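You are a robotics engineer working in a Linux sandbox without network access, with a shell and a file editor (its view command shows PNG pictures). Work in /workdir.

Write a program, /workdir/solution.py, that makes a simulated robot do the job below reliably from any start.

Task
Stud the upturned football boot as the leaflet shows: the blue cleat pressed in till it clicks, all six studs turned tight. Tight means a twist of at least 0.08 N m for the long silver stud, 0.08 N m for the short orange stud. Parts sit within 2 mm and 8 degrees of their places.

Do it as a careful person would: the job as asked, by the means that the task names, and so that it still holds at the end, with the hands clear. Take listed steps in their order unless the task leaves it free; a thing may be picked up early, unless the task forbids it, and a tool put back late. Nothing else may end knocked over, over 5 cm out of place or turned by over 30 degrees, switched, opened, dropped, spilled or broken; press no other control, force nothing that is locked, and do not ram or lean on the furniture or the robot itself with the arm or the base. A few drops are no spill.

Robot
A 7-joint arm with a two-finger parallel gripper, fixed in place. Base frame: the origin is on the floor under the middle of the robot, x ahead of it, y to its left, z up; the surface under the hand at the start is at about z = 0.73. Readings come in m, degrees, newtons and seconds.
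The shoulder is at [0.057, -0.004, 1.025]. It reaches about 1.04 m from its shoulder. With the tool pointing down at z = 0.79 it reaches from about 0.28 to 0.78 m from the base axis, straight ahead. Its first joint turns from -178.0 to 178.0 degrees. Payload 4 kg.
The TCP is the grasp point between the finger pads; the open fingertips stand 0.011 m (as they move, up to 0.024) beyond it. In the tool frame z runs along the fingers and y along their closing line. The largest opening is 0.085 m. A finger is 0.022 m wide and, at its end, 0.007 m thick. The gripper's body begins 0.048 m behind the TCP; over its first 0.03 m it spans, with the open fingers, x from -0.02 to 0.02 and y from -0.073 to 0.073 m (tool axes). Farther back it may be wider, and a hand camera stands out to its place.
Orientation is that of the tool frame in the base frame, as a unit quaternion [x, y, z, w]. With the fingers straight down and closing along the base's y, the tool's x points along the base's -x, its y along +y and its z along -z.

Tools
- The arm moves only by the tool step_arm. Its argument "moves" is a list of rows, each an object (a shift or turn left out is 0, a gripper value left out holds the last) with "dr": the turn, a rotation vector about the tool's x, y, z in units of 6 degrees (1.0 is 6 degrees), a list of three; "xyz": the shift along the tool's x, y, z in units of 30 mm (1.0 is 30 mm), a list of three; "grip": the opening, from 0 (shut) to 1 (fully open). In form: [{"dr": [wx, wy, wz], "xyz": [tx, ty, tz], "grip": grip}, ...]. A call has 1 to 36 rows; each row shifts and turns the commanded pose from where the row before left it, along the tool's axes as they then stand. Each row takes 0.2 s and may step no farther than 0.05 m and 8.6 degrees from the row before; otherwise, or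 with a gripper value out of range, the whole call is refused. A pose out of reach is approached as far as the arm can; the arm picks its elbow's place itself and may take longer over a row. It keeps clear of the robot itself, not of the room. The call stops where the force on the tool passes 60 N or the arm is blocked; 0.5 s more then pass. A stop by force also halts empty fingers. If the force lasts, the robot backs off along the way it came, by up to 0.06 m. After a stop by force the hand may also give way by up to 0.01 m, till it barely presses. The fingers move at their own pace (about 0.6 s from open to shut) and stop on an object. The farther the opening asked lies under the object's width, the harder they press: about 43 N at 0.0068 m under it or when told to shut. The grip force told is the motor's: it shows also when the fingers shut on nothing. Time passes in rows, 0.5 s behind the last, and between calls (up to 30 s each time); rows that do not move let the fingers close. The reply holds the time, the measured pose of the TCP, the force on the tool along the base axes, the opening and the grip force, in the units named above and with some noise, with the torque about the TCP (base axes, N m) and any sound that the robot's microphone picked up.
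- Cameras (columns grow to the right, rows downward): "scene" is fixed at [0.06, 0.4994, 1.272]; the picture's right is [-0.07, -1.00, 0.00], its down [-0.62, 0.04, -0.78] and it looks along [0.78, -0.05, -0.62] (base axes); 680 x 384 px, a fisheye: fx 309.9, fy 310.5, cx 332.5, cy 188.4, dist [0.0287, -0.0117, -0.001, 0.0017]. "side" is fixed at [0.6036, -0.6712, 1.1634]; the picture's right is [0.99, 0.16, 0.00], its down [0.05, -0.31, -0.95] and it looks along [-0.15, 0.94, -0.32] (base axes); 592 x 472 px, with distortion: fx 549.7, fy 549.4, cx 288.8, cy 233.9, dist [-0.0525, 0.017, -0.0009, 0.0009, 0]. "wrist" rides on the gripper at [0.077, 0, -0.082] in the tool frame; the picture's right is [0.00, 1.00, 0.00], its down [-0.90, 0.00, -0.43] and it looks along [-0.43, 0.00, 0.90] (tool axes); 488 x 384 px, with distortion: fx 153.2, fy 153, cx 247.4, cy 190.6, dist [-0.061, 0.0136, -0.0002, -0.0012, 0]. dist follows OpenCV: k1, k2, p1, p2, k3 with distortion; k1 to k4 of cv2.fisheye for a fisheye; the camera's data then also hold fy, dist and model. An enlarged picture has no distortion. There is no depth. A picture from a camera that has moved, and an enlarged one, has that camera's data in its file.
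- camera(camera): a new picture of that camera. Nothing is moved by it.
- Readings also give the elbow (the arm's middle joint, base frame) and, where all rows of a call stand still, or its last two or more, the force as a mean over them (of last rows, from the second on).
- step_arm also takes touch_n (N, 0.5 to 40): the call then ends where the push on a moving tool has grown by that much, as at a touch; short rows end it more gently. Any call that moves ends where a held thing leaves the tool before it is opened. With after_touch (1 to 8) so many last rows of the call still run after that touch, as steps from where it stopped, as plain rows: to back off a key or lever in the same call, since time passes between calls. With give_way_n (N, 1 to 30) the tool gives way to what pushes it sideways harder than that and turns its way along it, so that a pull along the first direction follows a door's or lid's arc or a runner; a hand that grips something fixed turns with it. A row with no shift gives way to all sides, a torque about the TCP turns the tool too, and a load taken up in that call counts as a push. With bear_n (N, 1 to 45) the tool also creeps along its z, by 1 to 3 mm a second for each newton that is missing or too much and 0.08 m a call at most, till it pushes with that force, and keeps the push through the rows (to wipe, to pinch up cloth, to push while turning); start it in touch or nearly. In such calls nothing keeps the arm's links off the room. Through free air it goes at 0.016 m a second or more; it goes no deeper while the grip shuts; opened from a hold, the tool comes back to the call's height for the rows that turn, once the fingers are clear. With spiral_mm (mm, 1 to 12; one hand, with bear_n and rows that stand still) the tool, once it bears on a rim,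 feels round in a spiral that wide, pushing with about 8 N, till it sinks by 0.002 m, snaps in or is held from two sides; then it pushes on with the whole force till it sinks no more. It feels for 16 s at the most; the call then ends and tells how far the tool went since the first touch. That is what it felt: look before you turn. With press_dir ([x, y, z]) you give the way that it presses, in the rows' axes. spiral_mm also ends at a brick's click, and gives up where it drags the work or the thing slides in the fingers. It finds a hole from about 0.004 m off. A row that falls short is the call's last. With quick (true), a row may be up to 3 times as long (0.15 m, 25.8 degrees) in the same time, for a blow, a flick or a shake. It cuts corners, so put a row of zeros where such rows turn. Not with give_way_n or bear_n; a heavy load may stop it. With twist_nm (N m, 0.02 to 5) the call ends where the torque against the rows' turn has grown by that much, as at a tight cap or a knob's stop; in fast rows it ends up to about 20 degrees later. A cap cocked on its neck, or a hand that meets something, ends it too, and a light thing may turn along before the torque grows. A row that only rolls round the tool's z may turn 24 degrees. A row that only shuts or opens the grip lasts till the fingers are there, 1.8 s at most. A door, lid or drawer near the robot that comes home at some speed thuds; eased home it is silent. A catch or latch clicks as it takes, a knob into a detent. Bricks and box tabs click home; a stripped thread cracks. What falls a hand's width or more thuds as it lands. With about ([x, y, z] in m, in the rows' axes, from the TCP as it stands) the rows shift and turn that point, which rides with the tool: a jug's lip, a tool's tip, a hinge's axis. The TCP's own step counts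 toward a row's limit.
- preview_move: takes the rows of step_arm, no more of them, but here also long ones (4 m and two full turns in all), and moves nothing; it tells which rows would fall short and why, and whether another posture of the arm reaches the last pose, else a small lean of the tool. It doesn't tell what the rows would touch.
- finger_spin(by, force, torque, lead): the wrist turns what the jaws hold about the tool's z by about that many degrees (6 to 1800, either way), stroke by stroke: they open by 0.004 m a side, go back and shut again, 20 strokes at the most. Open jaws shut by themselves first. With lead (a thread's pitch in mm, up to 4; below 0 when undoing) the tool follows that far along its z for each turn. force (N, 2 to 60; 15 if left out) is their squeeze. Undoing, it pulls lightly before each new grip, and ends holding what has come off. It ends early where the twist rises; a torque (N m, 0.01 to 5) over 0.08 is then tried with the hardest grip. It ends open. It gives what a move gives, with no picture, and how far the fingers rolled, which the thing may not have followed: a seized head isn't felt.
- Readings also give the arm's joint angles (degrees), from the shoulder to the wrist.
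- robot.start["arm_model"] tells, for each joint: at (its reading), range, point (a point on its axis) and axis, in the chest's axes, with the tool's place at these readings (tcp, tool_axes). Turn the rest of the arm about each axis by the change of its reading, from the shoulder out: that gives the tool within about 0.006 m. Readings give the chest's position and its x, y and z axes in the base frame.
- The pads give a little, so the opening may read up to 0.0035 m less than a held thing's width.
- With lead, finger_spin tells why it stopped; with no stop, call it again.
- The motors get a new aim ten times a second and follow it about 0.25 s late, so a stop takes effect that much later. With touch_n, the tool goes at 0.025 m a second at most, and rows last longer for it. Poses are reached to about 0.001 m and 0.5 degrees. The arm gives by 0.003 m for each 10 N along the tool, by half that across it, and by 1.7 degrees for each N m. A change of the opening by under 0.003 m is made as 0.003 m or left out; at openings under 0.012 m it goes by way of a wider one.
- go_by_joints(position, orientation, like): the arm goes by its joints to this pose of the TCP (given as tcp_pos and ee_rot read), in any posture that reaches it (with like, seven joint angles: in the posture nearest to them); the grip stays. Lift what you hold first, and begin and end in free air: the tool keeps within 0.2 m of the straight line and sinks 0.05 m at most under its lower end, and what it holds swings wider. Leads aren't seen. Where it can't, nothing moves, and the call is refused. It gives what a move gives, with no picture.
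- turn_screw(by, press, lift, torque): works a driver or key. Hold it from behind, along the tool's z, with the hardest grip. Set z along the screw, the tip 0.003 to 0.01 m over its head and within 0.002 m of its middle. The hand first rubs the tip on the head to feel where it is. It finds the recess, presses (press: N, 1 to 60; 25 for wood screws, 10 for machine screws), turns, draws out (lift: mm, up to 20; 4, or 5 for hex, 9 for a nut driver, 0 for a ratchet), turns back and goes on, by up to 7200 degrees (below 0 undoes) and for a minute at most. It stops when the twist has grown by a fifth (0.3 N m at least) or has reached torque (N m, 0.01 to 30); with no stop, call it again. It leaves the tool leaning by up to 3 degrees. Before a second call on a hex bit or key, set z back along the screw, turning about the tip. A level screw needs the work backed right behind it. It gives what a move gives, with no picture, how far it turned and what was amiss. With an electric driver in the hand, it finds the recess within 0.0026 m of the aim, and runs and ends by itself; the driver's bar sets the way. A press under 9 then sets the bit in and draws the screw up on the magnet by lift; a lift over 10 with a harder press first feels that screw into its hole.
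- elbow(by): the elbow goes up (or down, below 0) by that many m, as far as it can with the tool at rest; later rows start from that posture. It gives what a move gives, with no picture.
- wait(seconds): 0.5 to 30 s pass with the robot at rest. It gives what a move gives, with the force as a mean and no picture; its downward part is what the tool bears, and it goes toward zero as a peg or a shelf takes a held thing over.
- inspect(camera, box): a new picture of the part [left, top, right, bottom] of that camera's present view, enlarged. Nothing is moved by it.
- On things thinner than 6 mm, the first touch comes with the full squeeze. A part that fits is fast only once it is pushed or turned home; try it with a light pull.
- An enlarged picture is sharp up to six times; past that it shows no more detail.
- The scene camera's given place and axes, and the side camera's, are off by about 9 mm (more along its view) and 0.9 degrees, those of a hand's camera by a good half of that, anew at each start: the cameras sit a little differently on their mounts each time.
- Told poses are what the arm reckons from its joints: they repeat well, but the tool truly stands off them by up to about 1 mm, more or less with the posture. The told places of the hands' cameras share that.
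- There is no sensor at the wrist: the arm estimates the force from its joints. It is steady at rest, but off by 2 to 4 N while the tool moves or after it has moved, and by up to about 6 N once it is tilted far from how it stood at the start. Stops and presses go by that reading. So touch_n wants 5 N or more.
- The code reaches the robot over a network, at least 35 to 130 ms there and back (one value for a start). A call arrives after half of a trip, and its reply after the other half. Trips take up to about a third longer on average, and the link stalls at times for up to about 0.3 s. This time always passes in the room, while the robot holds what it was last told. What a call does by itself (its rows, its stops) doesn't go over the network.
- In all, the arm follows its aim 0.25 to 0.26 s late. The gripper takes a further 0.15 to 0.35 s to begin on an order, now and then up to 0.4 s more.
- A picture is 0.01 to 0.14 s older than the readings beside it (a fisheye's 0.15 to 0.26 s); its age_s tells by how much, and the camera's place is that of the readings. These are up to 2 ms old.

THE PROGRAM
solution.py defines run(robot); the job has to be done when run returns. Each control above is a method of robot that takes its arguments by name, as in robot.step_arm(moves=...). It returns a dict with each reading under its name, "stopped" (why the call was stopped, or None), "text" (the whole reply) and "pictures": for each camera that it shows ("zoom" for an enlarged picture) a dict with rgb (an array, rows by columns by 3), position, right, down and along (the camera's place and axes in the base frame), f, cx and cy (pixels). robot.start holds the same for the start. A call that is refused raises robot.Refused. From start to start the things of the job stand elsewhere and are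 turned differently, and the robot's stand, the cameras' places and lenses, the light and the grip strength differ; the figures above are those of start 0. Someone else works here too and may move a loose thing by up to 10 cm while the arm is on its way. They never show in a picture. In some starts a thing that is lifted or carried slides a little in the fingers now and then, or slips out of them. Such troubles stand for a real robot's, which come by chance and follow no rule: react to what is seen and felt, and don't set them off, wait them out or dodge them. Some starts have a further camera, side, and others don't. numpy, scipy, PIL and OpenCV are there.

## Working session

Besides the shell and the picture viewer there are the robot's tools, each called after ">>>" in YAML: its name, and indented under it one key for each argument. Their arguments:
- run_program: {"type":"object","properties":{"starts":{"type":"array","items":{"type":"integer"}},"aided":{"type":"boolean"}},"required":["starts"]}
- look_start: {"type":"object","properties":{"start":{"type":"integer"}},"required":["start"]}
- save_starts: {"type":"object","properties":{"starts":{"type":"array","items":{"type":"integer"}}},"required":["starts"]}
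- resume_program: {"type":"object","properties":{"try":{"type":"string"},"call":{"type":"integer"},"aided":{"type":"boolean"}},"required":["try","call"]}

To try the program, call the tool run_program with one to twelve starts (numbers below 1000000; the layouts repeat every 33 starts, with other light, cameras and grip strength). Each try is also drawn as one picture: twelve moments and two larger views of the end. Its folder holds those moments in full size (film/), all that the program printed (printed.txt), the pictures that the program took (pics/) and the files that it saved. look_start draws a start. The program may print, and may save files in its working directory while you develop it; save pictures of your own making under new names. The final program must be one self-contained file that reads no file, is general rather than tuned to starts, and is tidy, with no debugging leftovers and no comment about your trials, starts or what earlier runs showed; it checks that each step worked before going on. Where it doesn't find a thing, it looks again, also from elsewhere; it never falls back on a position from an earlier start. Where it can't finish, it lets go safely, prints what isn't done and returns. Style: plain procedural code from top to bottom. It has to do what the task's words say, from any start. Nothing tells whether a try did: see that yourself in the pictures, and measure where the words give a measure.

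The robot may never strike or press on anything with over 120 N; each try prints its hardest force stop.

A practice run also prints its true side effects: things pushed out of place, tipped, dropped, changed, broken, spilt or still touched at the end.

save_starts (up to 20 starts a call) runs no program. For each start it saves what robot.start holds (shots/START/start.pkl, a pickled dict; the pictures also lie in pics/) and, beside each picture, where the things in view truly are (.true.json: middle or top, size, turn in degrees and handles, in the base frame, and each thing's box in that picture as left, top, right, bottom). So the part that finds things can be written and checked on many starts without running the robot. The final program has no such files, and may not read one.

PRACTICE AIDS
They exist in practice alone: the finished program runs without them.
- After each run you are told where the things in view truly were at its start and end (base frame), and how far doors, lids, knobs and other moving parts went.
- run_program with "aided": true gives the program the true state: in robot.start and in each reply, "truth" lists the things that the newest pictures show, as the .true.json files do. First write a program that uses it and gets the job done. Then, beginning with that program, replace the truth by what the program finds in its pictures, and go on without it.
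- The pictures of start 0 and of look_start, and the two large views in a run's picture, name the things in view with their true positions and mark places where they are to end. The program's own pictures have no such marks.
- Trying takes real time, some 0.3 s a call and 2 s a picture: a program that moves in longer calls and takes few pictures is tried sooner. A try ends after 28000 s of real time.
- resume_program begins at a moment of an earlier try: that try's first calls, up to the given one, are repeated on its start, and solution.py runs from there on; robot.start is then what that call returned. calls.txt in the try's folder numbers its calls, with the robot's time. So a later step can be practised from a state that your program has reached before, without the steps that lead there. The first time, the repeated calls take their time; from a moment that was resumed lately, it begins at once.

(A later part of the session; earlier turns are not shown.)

```bash
cd /workdir && cp dev/final_v1.txt solution.py && cat src/*.py | sed -n 338,400p; cat src/d_fit.py | sed -n 68,170p; cat src/e_find.py
```

```text
    if reply is None:
        halfway = (first + last) / 2
        swing(forward(halfway)[0], first, halfway)
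        swing(goal, halfway, last)
    else:
        expect(not reply["stopped"], f"the arm was stopped on its way: {reply['stopped']}")


def swing_length(first, last):
    """About how far the hand's outermost point goes between two postures."""
    return np.linalg.norm(np.radians(last - first) * [0.8, 0.8, 0.6, 0.6, 0.35, 0.35, 0.12], axis=-1)


def swing_is_clear(first, last, boxes):
    """Whether the way between two postures is free, and keeps a carried part over the bench."""
    ends = [forward(joints)[0] for joints in (first, last)]
    front = min(0, *(inward(S.rack, end[:3, 3])[1] for end in ends)) - 0.02
    least = np.minimum([hand_room(end, S.width, boxes) for end in ends], 0.002) - 0.001
    least_arm = min(arm_room(first), 0)
    share, room, length = 0, 0.008, swing_length(first, last) + 1e-6
    while (share := share + np.clip(room, 0.008, 0.05) / length) < 1:
        joints = first + share * (last - first)
        hand = forward(joints)[0]
        room = hand_room(hand, S.width, boxes)
        if room < min(0.008, *(least + 0.05 * length * np.array([share, 1 - share]))) or arm_room(joints) < least_arm:
            return False
        if S.held is not None:
            place = outward(hand, middle(S.held))
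            if gaps([place], boxes)[0] < 0.017 or inward(S.rack, place)[1] < front:
                return False
    return True


def stops_between(goal, last, boxes):
    """Free poses, with their postures, at several heights over the way from the hand to a pose."""
    stops, levels = [], (0.05, 0.08, 0.12, 0.175, 0.24, 0.32)
    for share, level, v in product(np.linspace(0, 1, 5), levels, (None, -0.015, 0.03, 0.08)):
        guess, place = S.joints + share * (last - S.joints), inward(S.rack, blend(S.aim, goal, share)[:3, 3])
        stop = pose(forward(guess)[0][:3, :3], outward(S.rack, [place[0], v or place[1], level - RACK_HEIGHT]))
        if hand_room(stop, S.width, boxes) > 0.01:
            stops.append((stop, solve_joints(stop, guess)))
    return [stop for stop in stops if stop[1] is not None]


def route(goal):
    """A short, low and free way to a pose, or None. Each leg holds a pose, the posture before and the one there."""
    last, boxes = posture(goal), obstacles()
    if last is None or hand_room(goal, S.width, boxes) < 0:
        return None
    if swing_is_clear(S.joints, last, boxes):
        return [(goal, S.joints, last)]
    poses, postures = map(np.array, zip((S.aim, S.joints), *stops_between(goal, last, boxes), (goal, last)))
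    _, v, height = inward(S.rack, poses[:, :3, 3]).T
    risk = (height + 6 * np.maximum(0.03 - v, 0)) * (S.held is not None)
    costs = swing_length(postures[:, None], postures) + 0.1 + risk
    np.fill_diagonal(costs, 0)
    queue, reached = [(0, 0, [0, 0])], set()
    while queue:
        _, cost, way = heappop(queue)
        if way[-1] in reached or not swing_is_clear(*postures[way[-2:]], boxes):
            continue
        if way[-1] == len(poses) - 1:
            return [(poses[b], postures[a], postures[b]) for a, b in zip(way[1:], way[2:])]


def is_sunk(points):
    return gaps(points, S.boxes[1:5]) < -0.0005


def visible_edges(view, kind, frame):
    """Middles and spans of the bits of a part's outline and creases that the camera sees."""
    camera = eye(view)[:3, 3]
    points, spans, first, second = shape(kind).bits.transpose(1, 0, 2)
    sight = inward(frame, camera) - points
    facing = [(normals * sight).sum(1) > 0 for normals in (first, second)]
    shown = (facing[0] != facing[1]) | (facing[0] & ((first * second).sum(1) < 0.75))
    points, spans = points[shown], spans[shown]
    shown = ~hidden(fingers(view), outward(frame, points), camera) & ~is_sunk(outward(frame, points))
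    for planes in shape(kind).planes:
        shown &= ~behind(planes, points, inward(frame, camera))
    return outward(frame, points[shown]), spans[shown] @ frame[:3, :3].T


def edge_field(view, near, spread):
    """The picture's edges as doubled directions, faint and strong ones alike, smeared over a spread in m."""
    scale = view.f / np.linalg.norm(near - eye(view)[:3, 3])
    fine = max(0.8, 0.0002 * scale)
    smooth = np.log(cv2.GaussianBlur(view.rgb, None, fine) + 12) * fine * 2.5 / 8
    across, down = cv2.Sobel(smooth, -1, 1, 0), cv2.Sobel(smooth, -1, 0, 1)
    field = np.dstack([(down ** 2 - across ** 2).sum(2), -2 * (across * down).sum(2)])
    field /= 2 * (cv2.GaussianBlur((across ** 2 + down ** 2).sum(2), None, 3 * fine) + 0.0015)[..., None]
    return cv2.GaussianBlur(field, None, max(0.3, spread * scale))


def edge_match(view, field, kind, frame, shifts):
    """For each of some shifts: how well a part's edges fall on the picture's, and how much of that runs all one way."""
    points, spans = visible_edges(view, kind, frame)
    if len(points) < 10:
        return np.zeros((2, len(shifts)))
    pixels = project(view, points)
    steps = (project(view, points + spans) - pixels) @ [1, 1j]
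    outline = cv2.arcLength(cv2.convexHull(pixels.astype(np.float32)), True)
    doubled = steps ** 2 / (np.abs(steps) + 1e-9) / np.sqrt(np.abs(steps).sum() * outline)
    seen = sample(field, project(view, points + shifts[:, None]), cv2.BORDER_CONSTANT)
    matches = (seen * np.c_[doubled.real, doubled.imag]).sum(2)
    return matches.sum(1), np.abs(matches @ np.exp(2j * np.angle(steps)))


def blue_patch(view, near):
    """A picture of half the size: 1 where it is blue round a point, -1 where it shows wood or something pale."""
    red, _, blue = np.log(cv2.pyrDown(view.rgb) + 12).transpose(2, 0, 1)
    reach = 0.025 * view.f / np.linalg.norm(near - eye(view)[:3, 3])
    close = np.linalg.norm(2 * np.indices(red.shape)[::-1].transpose(1, 2, 0) - project(view, near), axis=2) < reach
    limit = np.where(red > np.log(100), 0.3, -0.05)
    ground = np.clip((limit - blue + red) / 0.15, 0, 1)
    return (np.clip((blue - red - 0.35) / 0.2, 0, 1) * close - ground).astype(np.float32)


def patch_mismatch(view, patch, kind, frame, shifts):
    """The blue outside a part's silhouette and the ground inside it, as a share of its area, for each shift."""
    solids = [outward(frame, solid) for solid in shape(kind).solids]
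    if is_sunk(solids[0].mean(0)[None])[0]:
        solids = solids[1:]
    outlines = [project(view, solid) / 2 for solid in solids]
    corner = np.vstack(outlines).min(0) - 2
    size = np.minimum(np.ptp(np.vstack(outlines), axis=0) + 5, 300).astype(int)
    fine = np.zeros(4 * size[::-1], np.float32)
    for outline in outlines:
        cv2.fillConvexPoly(fine, cv2.convexHull((4 * (outline - corner) + 2).astype(np.int32)), 1)
    mask = cv2.resize(fine, tuple(size), interpolation=cv2.INTER_AREA)
    covered = cv2.filter2D(patch, -1, mask, anchor=(0, 0), borderType=cv2.BORDER_CONSTANT)
    centre = outward(frame, shape(kind).middle)
    corners = corner + (project(view, centre + shifts) - project(view, centre)) / 2
    return (np.maximum(patch, 0).sum() - sample(covered, corners[None], cv2.BORDER_CONSTANT)[0]) / mask.sum()


def spaced(directions, reach, step):
    ticks = np.arange(-int(reach / step), int(reach / step) + 1) * step
    return np.array(list(product(ticks, repeat=len(directions)))) @ np.array(directions)


def turned_about(frame, pivot, axis, degrees):
    rotation = turn(axis, degrees)
    return pose(rotation, pivot - rotation @ pivot) @ frame


def fit_pose(view, kind, guesses, directions, reach, axis=None):
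    """The best pose near any guess, shifted along directions and turned about an axis, and how well it fits."""
    def best(frame):
        scores = edge_match(view, field, kind, frame, shifts)[0]
        if kind == CLEAT:
            scores += 0.4 - 3 * patch_mismatch(view, patch, kind, frame, shifts)
        return shifted(frame, shifts[scores.argmax()]), scores.max()

    near = outward(guesses[0], shape(kind).middle)
    patch, field, shifts = blue_patch(view, near), edge_field(view, near, 0.0005), spaced(directions, reach, 0.0007)
    fits = [best(guess) for guess in guesses]
    for keep, step in ((10, 0.0004), (5, 0.0002), (3, 0.0001)):
        field, shifts = edge_field(view, near, step / 2), spaced(directions, 2.1 * step, step)
        turns = [(Z, 0)] if axis is None else [(axis, k * step / 0.00014) for k in range(-2, 3)]
        fits = [max((best(turned_about(frame, outward(frame, shape(kind).middle), *by)) for by in turns),
                    key=lambda fit: fit[1]) for frame, _ in sorted(fits, key=lambda fit: -fit[1])[:keep]]
    return max(fits, key=lambda fit: fit[1])


# ---------------------------------------------------------------- finding the loose parts

def sight_gap(point, hand):
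    """By how much the camera's line of sight to a point clears the boot and the room; below 0 where it is barred."""
    return gaps(np.linspace(point, (hand @ S.mount)[:3, 3], 60), S.boxes[3:]).min()


def watch(point, distance, liked=80):
    """Brings the camera to where it sees a point, at about a distance and a heading; tells whether it could."""
    goals, boxes = [], obstacles()
    for heading, pitch, farther in product(range(-90, 270, 30), (15, 0, 30, -15, 45, 60), (0, 0.05, 0.1)):
        goal = viewpoint(point, bearing(S.rack[:3, 0]) + heading, pitch, distance + farther, 20)
        goals.append((abs(pitch - 15) + 300 * farther + 0.1 * abs(heading - liked) + 10 * variation(), goal))
    for goal in cheapest(goals):
        if hand_room(goal, S.width, boxes) > 0.01 and sight_gap(point, goal) > 0 and travel(goal):
            rest()
            return True
    return False


def odd_spots(view, centre, least):
    """Places on a level where something of a part's size stands out from its ground, the clearest first."""
    places = centre + spaced([X, Y], 0.2005, MM).reshape(401, 401, 3)
    pixels = project(view, places)
    flat = sample(cv2.GaussianBlur(view.rgb, None, 1), pixels)
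    contrast = np.log((flat + 12) / (cv2.medianBlur(flat.astype(np.uint8), 41) + 12.0))
    oddness = np.minimum(np.hypot((contrast[..., 0] - contrast[..., 2]) / 0.3, contrast.mean(2) / 0.7), 1) ** 2
    oddness = cv2.GaussianBlur(oddness * in_picture(view, pixels), None, 5)
    peaks = (oddness == cv2.dilate(oddness, np.ones((13, 13)))) & (oddness > least) & in_picture(view, pixels, 10)
    return places[peaks][np.argsort(-oddness[peaks])]


def kind_at(view, place):
    red, green, blue = np.log(sample(view.rgb, project(view, place + spaced([X, Y], 0.006, 0.0005))[None])[0].T + 12)
    if np.percentile(blue - red, 70) > 0.5:
        return CLEAT
    return ORANGE if np.percentile(red - green, 70) > 0.37 else SILVER


def fit_standing(view, kind, seats):
    """The best fit of a part that stands upright on one of some seats, which are poses."""
    guesses = [seat @ pose(turn(Z, yaw)) for seat in seats for yaw in range(0, 10 if kind == CLEAT else 60, 10)]
    return fit_pose(view, kind, guesses, [X, Y], 0.0015, Z)


def identify(view, spot, kind, least=FAIR_FIT):
    """The loose part of a kind that a picture shows in the direction of a spot, or None.

    Edges that run all one way count half, since any straight rim gives those.
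    """
    pixel, places = project(view, spot), []
    for frame, half, _ in supports():
        level = frame[2, 3] + half[2]
        place = on_level(view, pixel, level + 0.008)
        if (np.abs(inward(frame, place)[:2]) < half[:2] + 0.003).all() and gaps([place], S.boxes)[0] > -0.0035:
            places.append((place, level))
    holes = np.vstack([rack_holes(kind), outward(S.rack, RACK_SLOT + spaced([X], 0.0055 * (kind != CLEAT), 0.0025))])
    fits = [fit_standing(view, kind, [pose(S.rack[:3, :3], hole)]) for hole in holes
            if np.linalg.norm(on_level(view, pixel, hole[2] + 0.008)[:2] - hole[:2]) < 0.012]
    usual = [rest for rest in RESTS[kind] if rest[0] > 0 or not fits]
    propped = [(tilt, roll, 360) for tilt in range(15, 180, 15) for roll in (90, 0)]
    is_missed = S.setbacks > 1 and kind == kind_at(view, spot) == JOBS[len(S.fitted)][0]
    for rests, reach in [(usual, 0.008)] + [(usual + propped, 0.011)] * is_missed:
        guesses = [resting(kind, turn(Z, yaw) @ turn(Y, tilt) @ turn(Z, roll), place, level)
                   for place, level in places for tilt, roll, period in rests for yaw in range(0, period, 10)]
        if guesses:
            frame, score = fit_pose(view, kind, guesses, [X, Y], reach, Z)
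            if gaps(outward(frame, shape(kind).corners), S.boxes[1:3]).min() > -0.003:
                fits.append((frame, score))
        frame, score = max(fits, key=lambda fit: fit[1], default=(None, 0))
        if score > GOOD_FIT:
            break
    if not fits:
        return None
    _, (one_way,) = edge_match(view, edge_field(view, frame[:3, 3], 0), kind, frame, np.zeros((1, 3)))
    return SimpleNamespace(kind=kind, pose=frame, score=score) if score - one_way / 2 > least else None


def rack_holes(kind):
    return outward(S.rack, [RACK_SLOT] if kind == CLEAT else RACK_HOLES[[4, 3, 5, 2, 1, 0]])


def doubts(place, within=0.008):
    """How often the hand has failed at a part near a place."""
    return sum(np.linalg.norm(place - other) < within for other in S.doubtful)


def survey(wanted):
    """Finds the loose parts. Looks harder and farther afield while none of the wanted kind is seen."""
    near = [(0, 0.03, -0.008), (-0.14, 0.03, -0.008), (0.16, 0.03, -0.008)]
    far = [(0.1, 0.18, 0), (0, 0.145, 0), (0.03, 0.158, 0.127), (0.2, 0.18, -0.008), (-0.145, 0.18, -0.008),
           (0, 0.24, -0.008), (-0.3, -0.04, -0.008), (0.35, -0.02, -0.008)]
    found = []
    grip(0.025)
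    for number, station in enumerate(near + near + far):
        thorough, centre = number >= len(near), outward(S.rack, station)
        is_seen = any(part.kind == wanted and part.score > FAINT_FIT for part in found)
        if is_seen and (thorough or len(found + S.fitted) >= len(JOBS)):
            break
        if not watch(centre + 0.01 * Z, *((0.22, 0) if thorough else (0.27, 80))):
            continue
        if number == 0:
            find_leaflet()
        overview = look(centre, 2.3)
        spots = odd_spots(overview, centre, 0.35 if thorough else 0.58)
        spots = [spot for spot in spots[~hidden(fingers(overview), spots + 0.004 * Z, eye(overview)[:3, 3])]
                 if sight_gap(spot + 0.004 * Z, S.hand) > -0.012 * thorough and gaps([spot], supports())[0] < 0.015]
        for spot in spots[:14]:
            if is_new(spot, found, 0.013):
                view = look(spot)
                kind = kind_at(view, spot)
                part = identify(view, spot, kind, FAINT_FIT if kind == SILVER else FAIR_FIT)
                if part is not None and is_new(middle(part), found, 0.009):
                    part.score -= 0.2 * max(doubts(middle(part)) - (part.score > GOOD_FIT), 0)
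                    found.append(part)
    S.parts = []
    for part in sorted(found, key=lambda part: -part.score):
        missing = [kind for kind, _ in JOBS[len(S.fitted):]].count(part.kind)
        better = [other.kind for other in S.parts].count(part.kind)
        if better < missing and (part.score > FAINT_FIT or not better):
            S.parts.append(part)


def is_new(place, found, distance):
    return all(np.linalg.norm(middle(part) - place) > distance for part in found + S.fitted)
```

```bash
cd /workdir && cat src/f_plan.py
```

```text
# ---------------------------------------------------------------- planning

def variation():
    """A random extra cost that grows with the setbacks, so that a failed choice is not simply repeated."""
    return S.chance.random() * min(max(S.setbacks - 1, 0), 3)


def cheapest(options):
    return [option for _, option in sorted(options, key=lambda pair: pair[0])]


def way_out(hand):
    """The way, for each m of rise, by which the fingers leave a part: up and back, or aslant where that is barred."""
    straight = unit(unit(Z - hand[2, 1] * hand[:3, 1]) - hand[:3, 2])
    ways = [turn(hand[:3, 1], slant) @ straight for slant in (0, 20, -20, 40, -40)]
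    ways = [way / way[2] for way in ways if way[2] > 0.45]
    return next((way for way in ways if hand_room(shifted(hand, RISE * way), 0.028, S.boxes) > 0.004), ways[0])


def backed_off(hand, rise=RISE):
    return shifted(hand, rise * way_out(hand))


def can_reach(hand, opening, boxes):
    """Whether the hand has room at a pose and on its way there, and the arm can follow."""
    if hand_room(hand, opening, boxes) < 0.0005:
        return False
    way = way_out(hand)
    if any(hand_room(shifted(hand, rise * way), opening, boxes) < room
           for rise, room in ((RISE, 0.0035), (0.008, 0.0005), (0.02, 0.001))):
        return False
    joints = posture(shifted(hand, RISE * way))
    return joints is not None and solve_joints(hand, joints) is not None


def opening_for(part, hand):
    return np.ptp(outward(part.pose, shape(part.kind).corners) @ hand[:3, 1]) + 0.007


def is_upright(part):
    return angle(part.pose[:3, 2], Z) < 10


def top_hold(roll, lean):
    """The hand's pose, in a part's frame, that holds it from above with the fingers just clear of its seat."""
    rotation = pointing(roll, lean)
    return pose(rotation, (min(lean / 3, 2 + lean / 7) * turn(Z, roll) @ X + (2 + 11 * rotation[2, 0]) * Z) * MM)


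def top_grasp(part, work):
    """The hand's pose that takes an upright part by two flat sides, or None."""
    boxes, options = obstacles(part), []
    for roll in (work.heading, work.heading + 180) if part.kind == CLEAT else range(0, 360, 60):
        hand = part.pose @ top_hold(roll, work.lean)
        options.append((abs(wrapped(heading_of(hand) - bearing(S.boot[:3, 0]) - work.heading)), hand))
    return next((hand for hand in cheapest(options) if can_reach(hand, opening_for(part, hand), boxes)), None)


def can_set(place, held, opening, boxes):
    """Whether the hand can bring a part, as it holds it, down into an upright place."""
    low, high = (shifted(place, height * Z) @ np.linalg.inv(held) for height in (0.004, 0.026))
    return (hand_room(low, opening - 0.006, boxes) > 0 and can_reach(low, opening + 0.004, boxes)
            and hand_room(high, opening, boxes) > 0.003 and posture(high) is not None)


def rack_place(kind, held, opening, boxes):
    """A free pose in the rack that a held part can be brought to, and then taken from above; or None."""
    unturned = heading_of(np.linalg.inv(held))
    yaws = (0, 180) if kind == CLEAT else np.array([75, 90, 60, 105, 120, 45, 135, 20, 0]) - unturned
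    for hole, yaw in product(rack_holes(kind), yaws):
        place = pose(S.rack[:3, :3] @ turn(Z, yaw), hole)
        if gaps([hole + 0.014 * Z], boxes)[0] > 0.011 and can_set(place, held, opening, boxes) and any(
                can_reach(pose(S.rack[:3, :3] @ pointing(heading), hole + 0.003 * Z), 0.03, boxes)
                for heading in (0, 180)):
            return place
    return None


def slot_place(kind, held, opening, boxes):
    """The pose in the sole's slot that a held cleat can be brought to, or None."""
    places = [S.boot @ pose(turn(Z, yaw), SOLE_SLOT) for yaw in (0, 180) if kind == CLEAT]
    return next((place for place in places if can_set(place, held, opening, boxes)), None)


def side_hold(roll, lean, depth, higher=0):
    """The hand's pose, in a part's frame, that holds it from the side and leaves its thread or tang free."""
    rotation = pointing(roll, lean)
    aside = 11 + higher + (depth * np.cos(np.radians(lean)) - 5) / np.sin(np.radians(lean))
    return pose(rotation, (4.3 * Z + rotation @ [aside, 0, depth]) * MM)


def side_grasp(part, boxes):
    """The hand's pose that takes a lying part so that it can be stood up in the rack, or else in the sole; or None."""
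    if part.kind == CLEAT:
        holds = product(range(0, 360, 90), (82, 86, 90, 60), (6, 4.5, 3.3, 2.3, 1.8), (0, 3.5))
    else:
        holds = product(range(0, 360, 30), (82, 86, 90, 74, 60, 45), (6, 5.4, 4.4, 3.7), [0])
    options, grown = [], [(frame, half + 0.0012, rounding) for frame, half, rounding in boxes]
    for roll, lean, depth, higher in holds:
        hand = part.pose @ side_hold(roll, lean, depth, higher)
        if hand[2, 2] < -0.7 and hand_room(hand, opening_for(part, hand), boxes) > 0:
            options.append((0.1 * abs(lean - 80) - depth + higher + 5 * abs(hand[2, 1]) + variation(), hand))
    for place_for, hand in product((rack_place, slot_place), cheapest(options)):
        opening, held = opening_for(part, hand), np.linalg.inv(hand) @ part.pose
        if can_reach(hand, opening, boxes) and place_for(part.kind, held, opening, grown) is not None:
            return hand
    return None


def loose_grasps(part):
    """All poses of the hand that pinch a part well enough to lay it elsewhere, the surest first."""
    corners, options = outward(part.pose, shape(part.kind).corners), []
    tilt = angle(part.pose[:3, 2], Z)
    first = bearing(part.pose[:3, 2 if 10 < tilt < 170 else 0])
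    for yaw, lean, pitch in product(range(0, 360, 10), (0, -6, 6, -12, 12, -20, 20, -30, 30), range(-40, 73, 8)):
        rotation = pointing(first + yaw) @ turn(X, lean) @ turn(Y, pitch)
        local = corners @ rotation
        contacts = np.array([local[np.abs(local[:, 1] - side) < 0.0005].mean(0)
                             for side in (local[:, 1].min(), local[:, 1].max())])
        skew = np.linalg.norm((contacts[1] - contacts[0])[[0, 2]]) / np.ptp(local[:, 1])
        points, wanted = hand_shape(opening_for(part, pose(rotation)))
        lowest = (points @ rotation[2] - wanted).min()
        for aside in (0, -0.004, 0.004, -0.0075, 0.0075):
            centre = rotation @ (contacts.mean(0) + aside * X)
            deepest = min(0.007, (centre[2] + lowest - corners[:, 2].min() - 0.001) / -rotation[2, 2])
            for depth in np.arange(deepest, 0.002, -0.0025) if skew < 0.25 else []:
                cost = 15 * skew + abs(lean) / 15 + abs(pitch) / 30 + 150 * abs(aside) - 600 * min(depth, 0.006)
                options.append((cost + variation(), pose(rotation, centre + depth * rotation[:, 2])))
    return cheapest(options)


def free_spots(part, boxes):
    """Places on the bench with room round them, best those a little behind the rack."""
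    places = outward(S.rack, lattice((-130, 220), (-6, 84), (-8, -8), 5))
    room = np.minimum(gaps(places, boxes[1:]), 0.026)
    distance = np.linalg.norm(places - middle(part), axis=1)
    merit = room - 0.01 * distance - 0.1 * np.abs(inward(S.rack, places)[:, 1] - 0.04)
    spots = []
    for index in np.argsort(-merit):
        is_apart = all(np.linalg.norm(places[index] - spot) > 0.033 for spot in spots)
        if room[index] > 0.02 and is_apart and not doubts(places[index], 0.012):
            spots.append(places[index])
    return spots[:12]


def relaying(part):
    """The hand's poses that take a part and lay it down in a handier way, or None.

    Best is a place from which it can be stood up next; else one where it lies on its side; else any with room.
    """
    boxes, level, axis = obstacles(part), S.rack[2, 3] - RACK_HEIGHT, part.pose[:3, 2]
    directions = bearing(S.rack[:3, 0]) + np.array([-80, -100, -65, -115, -45, 0, 45, 90, 135, 180])
    places = list(product(free_spots(part, boxes), directions))
    tilt, roll, _ = RESTS[part.kind][0]

    @lru_cache
    def is_handy(index):
        spot, direction = places[index]
        rotation = turn(Y, tilt) @ turn(Z, roll)
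        poses = [resting(part.kind, turn(Z, direction + off) @ rotation, spot + aside * S.rack[:3, 1], level)
                 for off, aside in ((0, 0), (-6, -0.0015), (6, -0.0015), (0, 0.0015))]
        return all(side_grasp(SimpleNamespace(kind=part.kind, pose=lying), boxes) is not None for lying in poses)

    grasps = []
    for hand in loose_grasps(part):
        if len(grasps) < 14 and all(np.abs(hand - other).max() > 0.2 for other in grasps) and can_reach(
                hand, opening_for(part, hand), boxes):
            grasps.append(hand)
    options = []
    for (rank, hand), (index, (spot, direction)) in product(enumerate(grasps), enumerate(places)):
        for tipping in range(-45, 91, 15) if abs(axis[2]) > 0.2 and abs(hand[2, 1]) < 0.1 else [0]:
            tipped = turn(hand[:3, 1], tipping) @ part.pose[:3, :3]
            slope = abs(tipped[2, 2])
            if tipping == 0 or slope < 0.55:
                lying = resting(part.kind, turn(Z, direction - bearing(tipped[:, 2])) @ tipped, spot, level)
                cost = rank + 0.02 * index + 3 * slope + (slope > [0.2, 0.3, 0.55]) @ [7, 8, 20] + variation()
                move = (hand, lying @ np.linalg.inv(part.pose) @ hand)
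                options += [(cost, (move, index)), (cost + 8, (move, None))]
    for (hand, put), index in cheapest(options):
        opening = opening_for(part, hand) + 0.008
        if can_reach(shifted(put, 0.004 * Z), opening, boxes) and (index is None or is_handy(index)):
            return hand, put
    return None


def raking_pose(part, rotation, way, height):
    """The hand's pose that has the fingertips, at a height over the part's ground, just behind it along a way."""
    corners, points = outward(part.pose, shape(part.kind).corners), hand_shape(RAKE_OPENING)[0] @ rotation.T
    lowest = points[points[:, 2] < points[:, 2].min() + 0.003]
    hand = pose(rotation, np.r_[(middle(part) - lowest.mean(0))[:2], corners[:, 2].min() + height - points[:, 2].min()])
    while hand_room(hand, RAKE_OPENING, [box_round(part)]) < 0.001:
        hand = shifted(hand, -0.002 * unit(way))
    return hand


def raking(part):
    """The hand's poses from and to which the nearly shut fingers push a part out of a tight place, or None."""
    boxes, corners, options = obstacles(part), outward(part.pose, shape(part.kind).corners), []
    for direction, length in product(range(0, 360, 15), (0.025, 0.04, 0.06)):
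        way = length * turn(Z, direction) @ X
        before, after = (np.minimum(gaps(place + np.outer([0, 0.11], Z), boxes[1:]), [0.025, 0.08]).sum()
                         for place in (middle(part), middle(part) + way))
        if (after > before + 0.008 and inward(S.rack, middle(part) + way)[1] > -0.03
                and all(gaps(corners + share * way + 0.002 * Z, boxes).min() > 0 for share in np.linspace(0.2, 1, 5))):
            options += [(-1000 * after + 100 * length + pitch / 10 + 1000 * height + 5 * variation(),
                         (pointing(direction + heading, pitch), way, height))
                        for heading, pitch in product((180, 165, 195, 0, 90, 270), range(0, 71, 10))
                        for height in (0.003, 0.0115) if height < np.ptp(corners[:, 2]) - 0.003]
    for rotation, way, height in cheapest(options):
        hand = raking_pose(part, rotation, way, height)
        if all(can_reach(shifted(hand, share * way), RAKE_OPENING, boxes) for share in (0, 1.1, 0.3, 0.7)):
            return hand, shifted(hand, 1.1 * way)
    return None


def after_stroke(joints, work):
    """About the posture in which a stroke ends: the arm shares a turn among its joints, so the elbow swings out."""
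    shares = np.array([1, 1, 1, 1, 1, 1, 1 if work.lean else 0.55])
    for _ in range(0, work.stroke, 5):
        hand, points, axes = forward(joints)
        jacobian = np.c_[np.cross(axes, hand[:3, 3] - points), axes].T
        joints = joints - 5 * shares * np.linalg.pinv(jacobian * shares)[:, 5]
    return joints


def plan_work(kind, target):
    """How the hand is to stand over a place on the sole: its heading, its lean and the stroke it has room for; or None.

    The hand leans where the place is too far away, or the wall too near, for it to stand upright.
    """
    boxes, options = S.boxes[len(supports()):], []
    for lean in (0, 10, 15, 20, 25, 30, 35):
        merits = {}
        for heading in range(0, 360, 10):
            hand = pose(S.boot[:3, :3], target) @ top_hold(heading, lean)
            stretch = np.linalg.norm(outward(backed_off(hand, 0.025), -S.arm.hand_length * Z) - S.arm.shoulder)
            roll = wrapped(heading_of(hand) - bearing(target - S.arm.shoulder))
            room = hand_room(hand, 0.025, boxes)
            merits[heading] = min(room / 0.007 - 0.15, (0.72 - stretch) / 0.025, (158 - abs(roll)) / 15, 1)
        for heading, stroke in product(range(0, 360, 90), [0]) if kind == CLEAT else product(merits, (120, 60)):
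            merit = min(merits[(heading - rolled) % 360] for rolled in range(0, stroke + 1, 10))
            if merit > 0 and (lean == 0 or stroke < 120):
                options.append((lean - 25 * merit - stroke / 12 + abs(wrapped(heading - stroke / 2)) / 30,
                                SimpleNamespace(heading=heading, lean=lean, stroke=stroke, seat=target, turned=None)))
    for work in cheapest(options):
        first, last = (posture(pose(S.boot[:3, :3], target) @ top_hold(work.heading - rolled, work.lean))
                       for rolled in (0, work.stroke))
        if first is not None and last is not None and arm_room(after_stroke(first, work)) > 0:
            return work
    return None
```

```bash
cd /workdir && cat src/g_do.py; cat dev/dbg.py
```

```text
# ---------------------------------------------------------------- handling a part

def expect_held():
    expect(S.width > 0.007, f"the {S.held.kind} slipped out of the fingers")


def come_down(hand):
    """Brings the open fingers down on either side of a part."""
    settle(backed_off(hand, 0.02), 0.0007)
    slide(hand, 0.003, touch_n=15)
    expect(S.hand[2, 3] < hand[2, 3] + 0.0025, "the fingers met something on their way down")


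def come_to(part, hand, opening):
    """Brings the fingers down at a part, after a last close look. Tells False if it lies otherwise than was thought."""
    grip(opening)
    expect(travel(backed_off(hand)), f"there is no way to the {part.kind}")
    rest()
    view = look(middle(part))
    seen = identify(view, middle(part), part.kind)
    if seen is None and sight_gap(middle(part), S.hand) < 0 and part.score > GOOD_FIT + 0.2:
        come_down(hand)
        return True
    if seen is None:
        S.doubtful.append(middle(part))
        raise RuntimeError(f"the {part.kind} is not where it was seen")
    frame, score = fit_pose(view, part.kind, [part.pose], [X, Y], 0.002, Z)
    if seen.score > score + 0.1:
        part.pose = seen.pose
        return False
    come_down(frame @ np.linalg.inv(part.pose) @ hand)
    part.pose = frame
    return True


def pick(part):
    """Takes the part that is between the fingers, and lifts it."""
    grip(0)
    if S.width < 0.007:
        S.doubtful.append(middle(part))
        raise RuntimeError(f"the fingers missed the {part.kind}")
    S.parts = [other for other in S.parts if other is not part]
    S.held = SimpleNamespace(kind=part.kind, pose=np.linalg.inv(S.hand) @ part.pose)
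    slide(backed_off(S.aim), 0.006)
    expect_held()


def rake(part, first, last):
    grip(RAKE_OPENING)
    expect(travel(backed_off(first)), f"there is no way to the {part.kind}")
    come_down(first)
    slide(last, 0.004, touch_n=15)
    slide(backed_off(S.aim), 0.006)


def shift_leaflet():
    """Slides the leaflet a little off the boot, once at most; tells whether that has made room."""
    if S.leaflet is None or S.leaflet_shifted:
        return False
    before, away = S.leaflet, -S.leaflet[:3, 0]
    hands = [pose(S.rack[:3, :3] @ pointing(heading, pitch), outward(before, [0.026, 0.012, height]))
             for height, heading, pitch in product((0.05, 0.08, 0.03), (90, 75, 105), (30, 40, 50))]
    hand = next((hand for hand in hands if can_reach(hand, RAKE_OPENING, obstacles())), None)
    grip(RAKE_OPENING)
    if hand is None or not travel(backed_off(hand)):
        return False
    S.leaflet_shifted = True
    come_down(hand)
    slide(shifted(hand, 0.04 * away), 0.003, touch_n=15)
    slide(hand)
    slide(backed_off(hand))
    watch(outward(S.rack, [0, 0.07, 0]), 0.36)
    find_leaflet()
    return S.leaflet is not before


def fit_held(view, guess, has_rolled, tilts):
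    """The best pose of the held part near a guess, and its fit.

    A picture shows only the part of a shift that is across the line of sight. A part that has rolled is taken
    to have gone across its own axis; any other, if it has clearly shifted that way, to have slid downward.
    """
    waist, closing = outward(guess, WAIST), view.hand[:3, 1]
    across, down = unit(np.cross(closing, waist - eye(view)[:3, 3])), unit(closing[2] * closing - Z)
    guesses = [turned_about(guess, waist, closing, tilt) for tilt in tilts]
    axis = closing if len(tilts) > 1 else None
    for way in [np.cross(closing, guess[:3, 2])] if has_rolled else [across, down]:
        frame, score = fit_pose(view, S.held.kind, guesses, [way, closing / 8], 0.008, axis)
        if (outward(frame, WAIST) - waist) @ across * (across @ down) < 0.0004:
            break
    return frame, score


def measure_held():
    """Measures how the part sits between the fingers, where it may have shifted or swivelled."""
    kind, before = S.held.kind, S.held.pose
    rest()
    expect_held()
    sides = [before[:3, :3] @ turn(Z, roll) @ Y for roll in range(0, 360, 90 if kind == CLEAT else 30)]
    corners = shape(kind).corners @ before[:3, :3].T
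    side = min(sides, key=lambda side: angle(side, Y) + 50 * abs(np.ptp(corners @ side) - S.width) / MM)
    waist = outward(before, WAIST)
    guess = S.hand @ shifted(turned_about(before, waist, unit(np.cross(side, Y)), angle(side, Y)), -waist * Y)
    view = look(outward(guess, WAIST))
    frame, score = fit_held(view, guess, angle(side, Y) > 15, [0])
    other, better = fit_held(view, guess, angle(side, Y) > 15, range(-36, 37, 6))
    swivel = angle(frame[:3, 2], other[:3, 2])
    expect(max(score, better) > GOOD_FIT, f"the {kind} sits askew in the fingers")
    least_swivel, least_gain = (8, 0.25) if kind == CLEAT else (3.5, 0)
    if swivel > least_swivel and better > score + least_gain + 0.003 * swivel:
        frame = other
    S.held.pose = np.linalg.inv(S.hand) @ frame
    S.held.pose[1, 3] = 0


def holding_at(place, height=0.0):
    """The hand's pose that has the held part by a height over a place."""
    return shifted(place, height * Z) @ np.linalg.inv(S.held.pose)


def held_height(place):
    """How high the end of the held part's thread or tang is over a place."""
    return (S.hand @ S.held.pose)[2, 3] + shape(S.held.kind).corners[:, 2].min() - place[2, 3]


def let_go():
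    grip(S.width + 0.009)
    S.held = None
    slide(backed_off(S.hand), 0.005)


def find_again(part):
    """Looks how a part lies that the hand has just left."""
    rest()
    seen = identify(look(middle(part)), middle(part), part.kind)
    expect(seen is not None, f"the {part.kind} did not stay where it was put")
    S.parts.insert(0, seen)


def lay_down(put):
    expect(travel(backed_off(put)), "there is no way to the free place")
    slide(backed_off(put, 0.007), 0.005, touch_n=15)
    slide(backed_off(put, -0.001), 0.001, touch_n=12)
    expect_held()
    part = SimpleNamespace(kind=S.held.kind, pose=S.hand @ S.held.pose)
    let_go()
    find_again(part)


def touch_down(place):
    """Lowers the held part gently on a place; tells how high its end stays."""
    settle(holding_at(place, 0.003 - shape(S.held.kind).corners[:, 2].min()))
    slide(shifted(S.aim, -0.007 * Z), 0.001)
    expect_held()
    return held_height(place)


def feel_in(place):
    """Sets the held part's thread or tang well into a plain hole."""
    for _ in range(3):
        expect(hand_room(holding_at(place, 0.004), S.width, obstacles()) > -0.001,
               f"the {S.held.kind} has slid too far in the fingers")
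        if touch_down(place) < -0.002:
            slide(holding_at(place, -0.0005), 0.001)
        if held_height(place) > -0.003:
            note(S.robot.step_arm(moves=[{}] * 3, bear_n=8, spiral_mm=4, press_dir=(-S.hand[2, :3]).tolist()))
            S.aim = S.hand
        if held_height(place) < -0.002:
            return
        slide(shifted(S.aim, 0.02 * Z), 0.004)
        measure_held()
    raise RuntimeError(f"the {S.held.kind} did not go into its hole")


def stand_in_rack():
    """Stands the held part up in the rack. Tells False for a cleat that has to go straight to the sole."""
    measure_held()
    for _ in range(3):
        place = rack_place(S.held.kind, S.held.pose, S.width + 0.005, obstacles())
        if place is None:
            expect(S.held.kind == CLEAT, f"the {S.held.kind} cannot be stood up as it sits in the fingers")
            return False
        expect(travel(holding_at(place, 0.026)), "there is no way to the rack")
        measure_held()
        if np.linalg.norm(turn_between(S.hand, holding_at(place))) < 15:
            break
    feel_in(place)
    part = SimpleNamespace(kind=S.held.kind, pose=place)
    let_go()
    find_again(part)
    return True


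def next_move(parts, work):
    """What to do next to get one of some parts: a deed, its part, and the hand's first and last pose; or None.

    A part that the hand has failed at is laid elsewhere first, and after further failures pushed there.
    """
    def taking(part):
        hand = top_grasp(part, work) if is_upright(part) else side_grasp(part, obstacles(part))
        return None if hand is None else (hand, None)

    plans = [("take", taking), ("relay", relaying), ("rake", raking)]
    neighbours = [other for other in S.parts if other.kind != parts[0].kind
                  and any(np.linalg.norm(middle(other) - middle(part)) < 0.08 for part in parts)]
    options = [((np.inf, rank), (*plans[rank], other)) for rank in (1, 2) for other in neighbours]
    for part, rank in product(parts, range(len(plans))):
        failures = doubts(middle(part))
        options.append(((failures, (rank - failures) % len(plans), not is_upright(part)), (*plans[rank], part)))
    for deed, plan, part in cheapest(options):
        poses = plan(part)
        if poses is not None:
            return (deed, part, *poses)
    return None


def fetch(kind, work):
    """Gets a part of a kind into the fingers so that it can be set into the sole."""
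    survey(kind)
    for _ in range(8):
        parts = [part for part in S.parts if part.kind == kind]
        expect(parts, f"no loose {kind} was found")
        move = next_move(parts, work) or shift_leaflet() and next_move(parts, work)
        if not move:
            S.doubtful += [middle(part) for part in parts]
            raise RuntimeError(f"the hand cannot get at a {kind}")
        deed, part, first, last = move
        if deed == "rake":
            rake(part, first, last)
            survey(kind)
        elif come_to(part, first, opening_for(part, first)):
            pick(part)
            if deed == "relay":
                lay_down(last)
            elif is_upright(part) or not stand_in_rack():
                return
    raise RuntimeError(f"no {kind} could be stood up")


# ---------------------------------------------------------------- fitting

def withdrawn(hand, rise):
    return hand @ pose(place=rise / hand[2, 2] * Z)


def come_over_slot():
    """Carries the held cleat over its slot, and measures both again from there; tells the cleat's place."""
    place = slot_place(CLEAT, S.held.pose, S.width + 0.005, obstacles())
    expect(place is not None, "the cleat cannot be set in as it sits in the fingers")
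    expect(travel(holding_at(place, 0.026)), "there is no way to the boot")
    measure_held()
    view = look(place[:3, 3], 3)
    seen = [(hole_near(view, socket, SOCKET_RADIUS), socket) for socket in outward(S.boot, SOCKETS[2:])]
    misses = [hole - socket for hole, socket in seen if hole is not None]
    return shifted(place, np.median(misses, axis=0)) if misses else place


def come_over_socket(work):
    """Carries the held stud over its socket, and measures both again from there; tells the stud's place."""
    def upright(seat):
        return pose(S.boot[:3, :3] @ turn(Z, work.heading - heading_of(np.linalg.inv(S.held.pose))), seat)

    expect(travel(withdrawn(holding_at(upright(work.seat)), 0.028)), "there is no way to the boot")
    measure_held()
    expect(hand_room(holding_at(upright(work.seat), 0.004), S.width, obstacles()) > 0,
           f"the {S.held.kind} has slid too far in the fingers")
    socket = hole_near(look(work.seat), work.seat, SOCKET_RADIUS)
    expect(socket is not None, "the socket is not seen to be free")
    return upright(socket)


def find_mouth(place):
    """Sets the held stud's thread into a socket's mouth, where it stands lower than on the sole beside it."""
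    beside = 0.009 * unit((S.boot[:3, 3] - place[:3, 3]) @ S.boot[:3, 1] * S.boot[:3, 1])
    around = [[radius * turn(Z, first + third) @ X for third in (0, 120, 240)]
              for radius, firsts in ((0.0012, (0, 60)), (0.0024, (30, 90, 0, 60))) for first in firsts]
    for offsets in [[0 * X], [0 * X]] + around:
        lower = touch_down(shifted(place, beside))
        S.held.pose = S.held.pose @ pose(place=-lower * Z)
        for offset in offsets if lower > -0.002 else []:
            slide(shifted(S.aim, 0.008 * Z))
            if touch_down(shifted(place, offset)) < -0.00045:
                return
        slide(shifted(S.aim, 0.008 * Z))
    raise RuntimeError(f"the {S.held.kind} did not find its socket")


def roll(axis, hold, first, last):
    """Turns the hand, whose pose is given from a point, about the upright through that point.

    A stud that leaves the tool is no trouble here: a tight one does so as the fingers slip round it.
    """
    angles = np.linspace(first, last, int(np.ceil(abs(last - first) / (20 if hold[2, 2] < -0.999 else 7))) + 1)[1:]
    reply = follow([pose(turn(Z, degrees), axis) @ hold for degrees in angles], quick=True)
    stopped = reply["stopped"]
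    expect(not stopped or "left the tool" in stopped, f"the hand was stopped while turning: {stopped}")


def set_in(work):
    """Sets the held part into its place on the sole, starts a stud's thread, and lets go."""
    S.clicked = False
    if S.held.kind == CLEAT:
        place = come_over_slot()
        feel_in(place)
        work.seat = place[:3, 3]
    else:
        place = come_over_socket(work)
        find_mouth(place)
        work.seat = np.r_[(S.hand @ S.held.pose)[:2, 3], place[2, 3]]
        roll(work.seat - 0.003 * Z, shifted(S.hand, -work.seat), 0, -work.stroke)
    work.turned = work.stroke
    let_go()


def standing_part(kind, work):
    """The part that is seen standing in its place on the sole, or None."""
    over = pose(S.boot[:3, :3], work.seat) @ top_hold(work.heading - work.stroke / 2, work.lean)
    expect(travel(withdrawn(over, 0.035)), "there is no way to the boot")
    rest()
    spot = work.seat + 0.008 * Z
    view = look(spot)
    frame, score = fit_standing(view, kind, [pose(S.boot[:3, :3], work.seat + high * Z) for high in (0, 0.0025, 0.005)])
    if score < GOOD_FIT + 0.15:
        fallen = identify(view, spot, kind)
        if fallen is not None and fallen.score > score:
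            return None
    is_there = score > GOOD_FIT or kind == kind_at(view, spot) == CLEAT
    return SimpleNamespace(kind=kind, pose=pose(frame[:3, :3], work.seat)) if is_there else None


def press_cleat(work):
    """Presses the cleat, which stands in its slot, with the shut fingers till it clicks."""
    cleat = standing_part(CLEAT, work)
    expect(cleat is not None, "the cleat did not stay in its slot")
    grip(0)
    home = pose(S.boot[:3, :3] @ pointing(work.heading, work.lean), work.seat + 0.012 * Z)
    home = home @ pose(place=0.011 * (work.lean > 0) * X)
    settle(shifted(home, 0.011 * Z))
    slide(home, 0.002)
    for _ in range(18):
        reply = slide(shifted(S.aim, -0.0025 * Z), 0.001)
        if S.clicked or reply["stopped"] or reply["wrist_force"][2] > 50:
            break
    proud = S.hand[2, 3] - home[2, 3]
    slide(shifted(home, 0.025 * Z), 0.005)
    expect(proud < (0.002 if S.clicked else 0.0005), "the cleat did not click in")
    return cleat


def centred(axis):
    """A point of a gripped stud's axis, corrected by where the stud holds the hand."""
    closing = unit(S.hand[:3, 1] * (X + Y))
    return axis + closing * (closing @ (S.hand[:3, 3] - axis))


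def run_down(stud, work):
    """Turns a stud, stroke by stroke, till its corners pry the fingers open; tells how far it went."""
    def hold():
        return shifted(top_hold(heading, work.lean), max(0, 0.003 - THREAD_PITCH * work.turned / 360) * Z)

    heading, before = bearing(S.boot[:3, 0]) + work.heading, work.turned
    first = -((heading - bearing(stud.pose[:3, 0]) + 10) % 60) + 10
    grip(0.025)
    come_down(pose(turn(Z, first), work.seat) @ hold())
    while work.turned < THREAD_TURN[1]:
        if np.linalg.norm((S.hand - S.aim)[:2, 3]) > 0.0007:
            settle(S.aim)
        expect(grip(LIGHT_GRIP)["width"] > 0.015, f"the fingers lost the {stud.kind}")
        work.seat = centred(work.seat)
        angles = np.linspace(first, -work.stroke, int(np.ceil((first + work.stroke) / 20)) + 1)
        for start, end in zip(angles, angles[1:]):
            roll(work.seat - (0.002 if work.turned < 480 else 0.0004) * Z, hold(), start, end)
            work.turned += start - end
            if S.width > 0.017:
                let_go()
                return work.turned - before
        work.seat, first = centred(work.seat), 0
        grip(0.025)
        roll(work.seat, hold(), -work.stroke, 0)
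    grip(0)
    S.held = SimpleNamespace(kind=stud.kind, pose=np.linalg.inv(S.hand) @ shifted(stud.pose, 0.005 * Z))
    raise RuntimeError(f"the thread of the {stud.kind} did not take")


def screw_stud(kind, work):
    """Turns a stud that stands in its socket till it is tight, and then tries it with a fresh grip."""
    for _ in range(4):
        stud = standing_part(kind, work)
        expect(stud is not None, f"the {kind} did not stay in its socket")
        if run_down(stud, work) <= 40:
            expect(work.turned > THREAD_TURN[0], f"the {kind} jams above its seat")
            return stud
    raise RuntimeError(f"the {kind} does not stay tight")


# ---------------------------------------------------------------- the job

def recover():
    """Gets the hand clear after a setback, and lays down what it still holds."""
    rest()
    if S.held is None or S.width < 0.007:
        S.held = None
        grip(min(S.width + 0.008, 0.026))
    boxes = obstacles()
    ways = [backed_off(S.hand, 0.03), shifted(S.hand, 0.03 * Z), shifted(S.hand, -0.03 * S.hand[:3, 2])]
    slide(max(ways, key=lambda way: hand_room(way, S.width, boxes)), 0.006)
    if S.held is not None:
        part = SimpleNamespace(kind=S.held.kind, pose=S.hand @ S.held.pose)
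        for spot, heading in product(free_spots(part, boxes), (-70, -100, -45, 0, 45)):
            put = pose(S.rack[:3, :3] @ pointing(heading), spot - 0.005 * Z)
            if can_reach(put, 0.035, boxes) and travel(backed_off(put)):
                slide(put, 0.0015, touch_n=12)
                let_go()
                break
    S.held = None
    grip(0.026)


def fit_part(kind, target):
    """Fits one part to its place on the boot, over again after setbacks; tells whether that was done."""
    seat = outward(S.boot, target)
    work = plan_work(kind, seat) or shift_leaflet() and plan_work(kind, seat)
    expect(work, f"there is no room for the hand over the place of the {kind}")
    for S.setbacks in range(ATTEMPTS):
        try:
            if S.setbacks:
                recover()
            if work.turned is None or standing_part(kind, work) is None:
                work.turned, work.seat = None, seat
                fetch(kind, work)
                set_in(work)
            S.fitted.append(press_cleat(work) if kind == CLEAT else screw_stud(kind, work))
            return True
        except (RuntimeError, S.robot.Refused) as trouble:
            print(f"Setback: {trouble}.")
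    return False


def run(robot):
    set_up(robot)
    try:
        measure_bench()
        if not all(fit_part(kind, target) for kind, target in JOBS):
            recover()
        watch(outward(S.rack, [0, 0.07, 0.05]), 0.36)
    except (RuntimeError, robot.Refused) as trouble:
        print(f"Stopped: {trouble}.")
    left = [kind for kind, _ in JOBS[len(S.fitted):]]
    print(f"Not done, still to be fitted: {', '.join(left)}." if left else "The cleat is in and the studs are tight.")

import pickle, time, traceback
np.set_printoptions(precision=2,suppress=True,linewidth=220)
LOG=[]; T0=time.time(); CLOCK=[0]; CALLS=[0]; TRUTH=[[]]; OUT=open('trace.txt','w'); TURNS=[]
def P(*a): _print('[%4.0f|%4.0f|c%d|v%d]'%(time.time()-T0,CLOCK[0],CALLS[0],len(LOG)-1),*a,file=OUT,flush=True)
_print=print
def print(*a): P('PRINT',*a); _print('[%.0f c%d]'%(CLOCK[0],CALLS[0]),*a)
def wrap(name,after,before=None):
    f=globals()[name]
    def g(*a,**k):
        if before: before(*a,**k)
        r=f(*a,**k); after(r,*a,**k); return r
    globals()[name]=g
class Counted:
    def __init__(s,r): s.r=r; s.start=r.start; s.Refused=r.Refused
    def __getattr__(s,n):
        def g(**k):
            CALLS[0]+=1
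            try: r=getattr(s.r,n)(**k)
            except s.Refused as e: P('REFUSED',n,e); raise
            if n in('inspect','camera') and 'truth' in r: TRUTH[0]=r['truth']
            return r
        return g
def _enl(v,*a):
    v.id=len(LOG); LOG.append(dict(vars(v),rgb=cv2.imencode('.jpg',v.rgb.astype(np.uint8),[1,96])[1].tobytes(),t=CLOCK[0],truth=TRUTH[0],call=CALLS[0]))
wrap('enlarge',_enl)
def extra(r):
    return ' | '.join(l for l in r['text'].split('\n') if not l.startswith(('time_s','tcp_pos','ee_rot','wrist_','width','finger_f','joint','elbow','chest','mean force','stops so far')))
def _note(r,*a):
    CLOCK[0]=r['time_s']; S.last=(r['wrist_force'],r['wrist_torque'])
    if extra(r) and CALLS[0]: P('   >',extra(r)[:260],'F',r['wrist_force'])
wrap('note',_note)
def desc(p): return p and '%s(%.1f,%.1f,%.1f)t%db%d/%.2f'%(p.kind.split()[1][0],*inward(S.rack,middle(p))/MM,angle(p.pose[:3,2],Z),wrapped(bearing(p.pose[:3,2])-bearing(S.rack[:3,0])),getattr(p,'score',0))
def hp(h): return h is not None and (round(wrapped(heading_of(h)-bearing(S.rack[:3,0]))),round(np.degrees(np.arctan2(h[2,0],-h[2,2]))),round(np.degrees(np.arcsin(h[2,1]))))
def true_near(p):
    T=[t for t in TRUTH[0] if 'stud' in t['name'] or 'cleat' in t['name']]
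    t=min(T,key=lambda t:np.linalg.norm(t['centre']-p),default=None)
    return t if t and np.linalg.norm(t['centre']-p)<.03 else None
def DEBUG_HELD(view,before,square,frame,score,slid,better):
    k=S.held.kind; m=shape(k).middle; I=np.linalg.inv(view.hand); t=true_near(outward(frame,m))
    d=lambda F:'%s a%.0f'%(outward(F,m)/MM,np.degrees(np.arctan2(F[0,2],-F[2,2])))
    LOG[-1].update(tag='held',kind=k,before=before,square=square)
    P('held w%.1f'%(S.width/MM),'prior',d(square),'fit',d(I@frame),'%.2f'%score,'free',d(I@slid),'%.2f'%better,'TRUE',t and (inward(view.hand,t['centre'])/MM,t['tilt'],round(angle(frame[:3,2],Z))))
def DEBUG_TURN(turned,axis,flats):
    TURNS.append((len(S.fitted),turned,axis,flats,S.width,S.squeeze,S.hand,S.last,CLOCK[0],S.joints))
HF=[]
def _fh(r,view,guess,rolled,tilts):
    HF.append(r)
    if len(tilts)>1: DEBUG_HELD(view,S.held.pose,np.linalg.inv(S.hand)@guess,*HF[-2],*r)
wrap('fit_held',_fh)
wrap('roll',lambda r,axis,hold,a,b:DEBUG_TURN((a,b),axis,.016))
wrap('standing_part',lambda r,k,w:P('standing',r and round(bearing(r.pose[:3,0])%60),true_near(w.seat)))
wrap('press_cleat',lambda r,w:P('pressed',S.clicked))
wrap('come_over_socket',lambda r,w:P('sole miss',(r[:3,3]-w.seat)/MM))
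def _ident(r,view,spot,kind,*a):
    t=true_near(spot); LOG[view.id].update(tag='part',kind=kind,spot=spot,found=r)
    P('identify',kind.split()[1],(inward(S.rack,spot)/MM).round(),desc(r),'TRUE',t and (t['name'].split()[1],r and (middle(r)-t['centre'])/MM,t['tilt']))
wrap('identify',_ident)
wrap('measure_bench',lambda r:P('bench',S.mount_error[:3,3]/MM,turn_between(pose(),S.mount_error),round(S.focal_error,4),'rack',S.rack[:3,3]/MM,round(bearing(S.rack[:3,0]),2),'boot',inward(S.rack,S.boot[:3,3])/MM,round(bearing(S.boot[:3,0]),2)))
wrap('fit_mount',lambda r,*a:P('fit',r))
wrap('find_leaflet',lambda r:P('leaflet',S.leaflet is not None and inward(S.rack,S.leaflet[:3,3])/MM))
wrap('travel',lambda r,g:r or P('NO WAY',hp(g)))
wrap('survey',lambda r,k:P('survey',*map(desc,S.parts)))
wrap('plan_work',lambda r,*a:P('work',r))
wrap('next_move',lambda r,*a:P('NO MOVE') if r is None else P('move',r[0],desc(r[1]),hp(r[2]),hp(r[3]),r[3] is not None and inward(S.rack,r[3][:3,3])/MM))
wrap('pick',lambda r,*a:P('pick',r,'w%.1f'%(S.width/MM)))
wrap('settle',lambda r,g,*a:np.linalg.norm((S.hand-g)[:2,3])>.0006 and P('settle miss',(S.hand-g)[:3,3]/MM))
wrap('touch_down',lambda r,p:P('touch %.2f'%(r/MM),'off',((S.hand@S.held.pose)-p)[:2,3]/MM,hp(S.hand)))
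wrap('feel_in',lambda r,p:P('in %.2f'%(held_height(p)/MM),'off',((S.hand@S.held.pose)-p)[:2,3]/MM))
wrap('run_down',lambda r,s,w:P('ran',round(r),'total',round(w.turned)))
def dump():
    pickle.dump(dict(views=LOG,turns=TURNS,S={k:v for k,v in vars(S).items() if k not in('robot','hand_shapes')}),open('log.pkl','wb'))
_run=run
def run(robot):
    try: _run(Counted(robot))
    except Exception: P(traceback.format_exc()); _print('CRASH',traceback.format_exc()[-300:])
    finally: P('END'); _print('end t=%.0f real=%.0f calls=%d views=%d fitted=%d'%(CLOCK[0],time.time()-T0,CALLS[0],len(LOG),len(S.fitted))); dump()
import copy
SNAPS={}
def snap(name):
    def before(*a,**k): SNAPS[(name,CALLS[0])]=copy.deepcopy(({k:v for k,v in vars(S).items() if k not in('robot','hand_shapes','lens')},a)); P('@',name)
    wrap(name,lambda *a,**k:None,before)
for _n in ('survey','come_to','rake','shift_leaflet','stand_in_rack','fit_part','set_in','press_cleat','screw_stud'):
    if _n in globals(): snap(_n)
def dump():
    pickle.dump(dict(views=LOG,turns=TURNS,snaps=SNAPS,S={k:v for k,v in vars(S).items() if k not in('robot','hand_shapes')}),open('log.pkl','wb'))
def restore(robot,run,name=None,call=None):
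    L=pickle.load(open(f'/workdir/runs/{run}/log.pkl','rb')); vars(S).update(L['S']); a=None
    if name: st,a=L['snaps'][(name,call)]; vars(S).update(st); CALLS[0]=call
    S.robot,S.hand_shapes=robot,{}; note(robot.start)
    if not name: S.aim=S.hand
    return a
def short(full=lambda work:False):
    global screw_stud
    whole=screw_stud
    def screw_stud(kind,work):
        if full(work): return whole(kind,work)
        stud=standing_part(kind,work); expect(stud is not None,'did not stay in socket'); return stud
```

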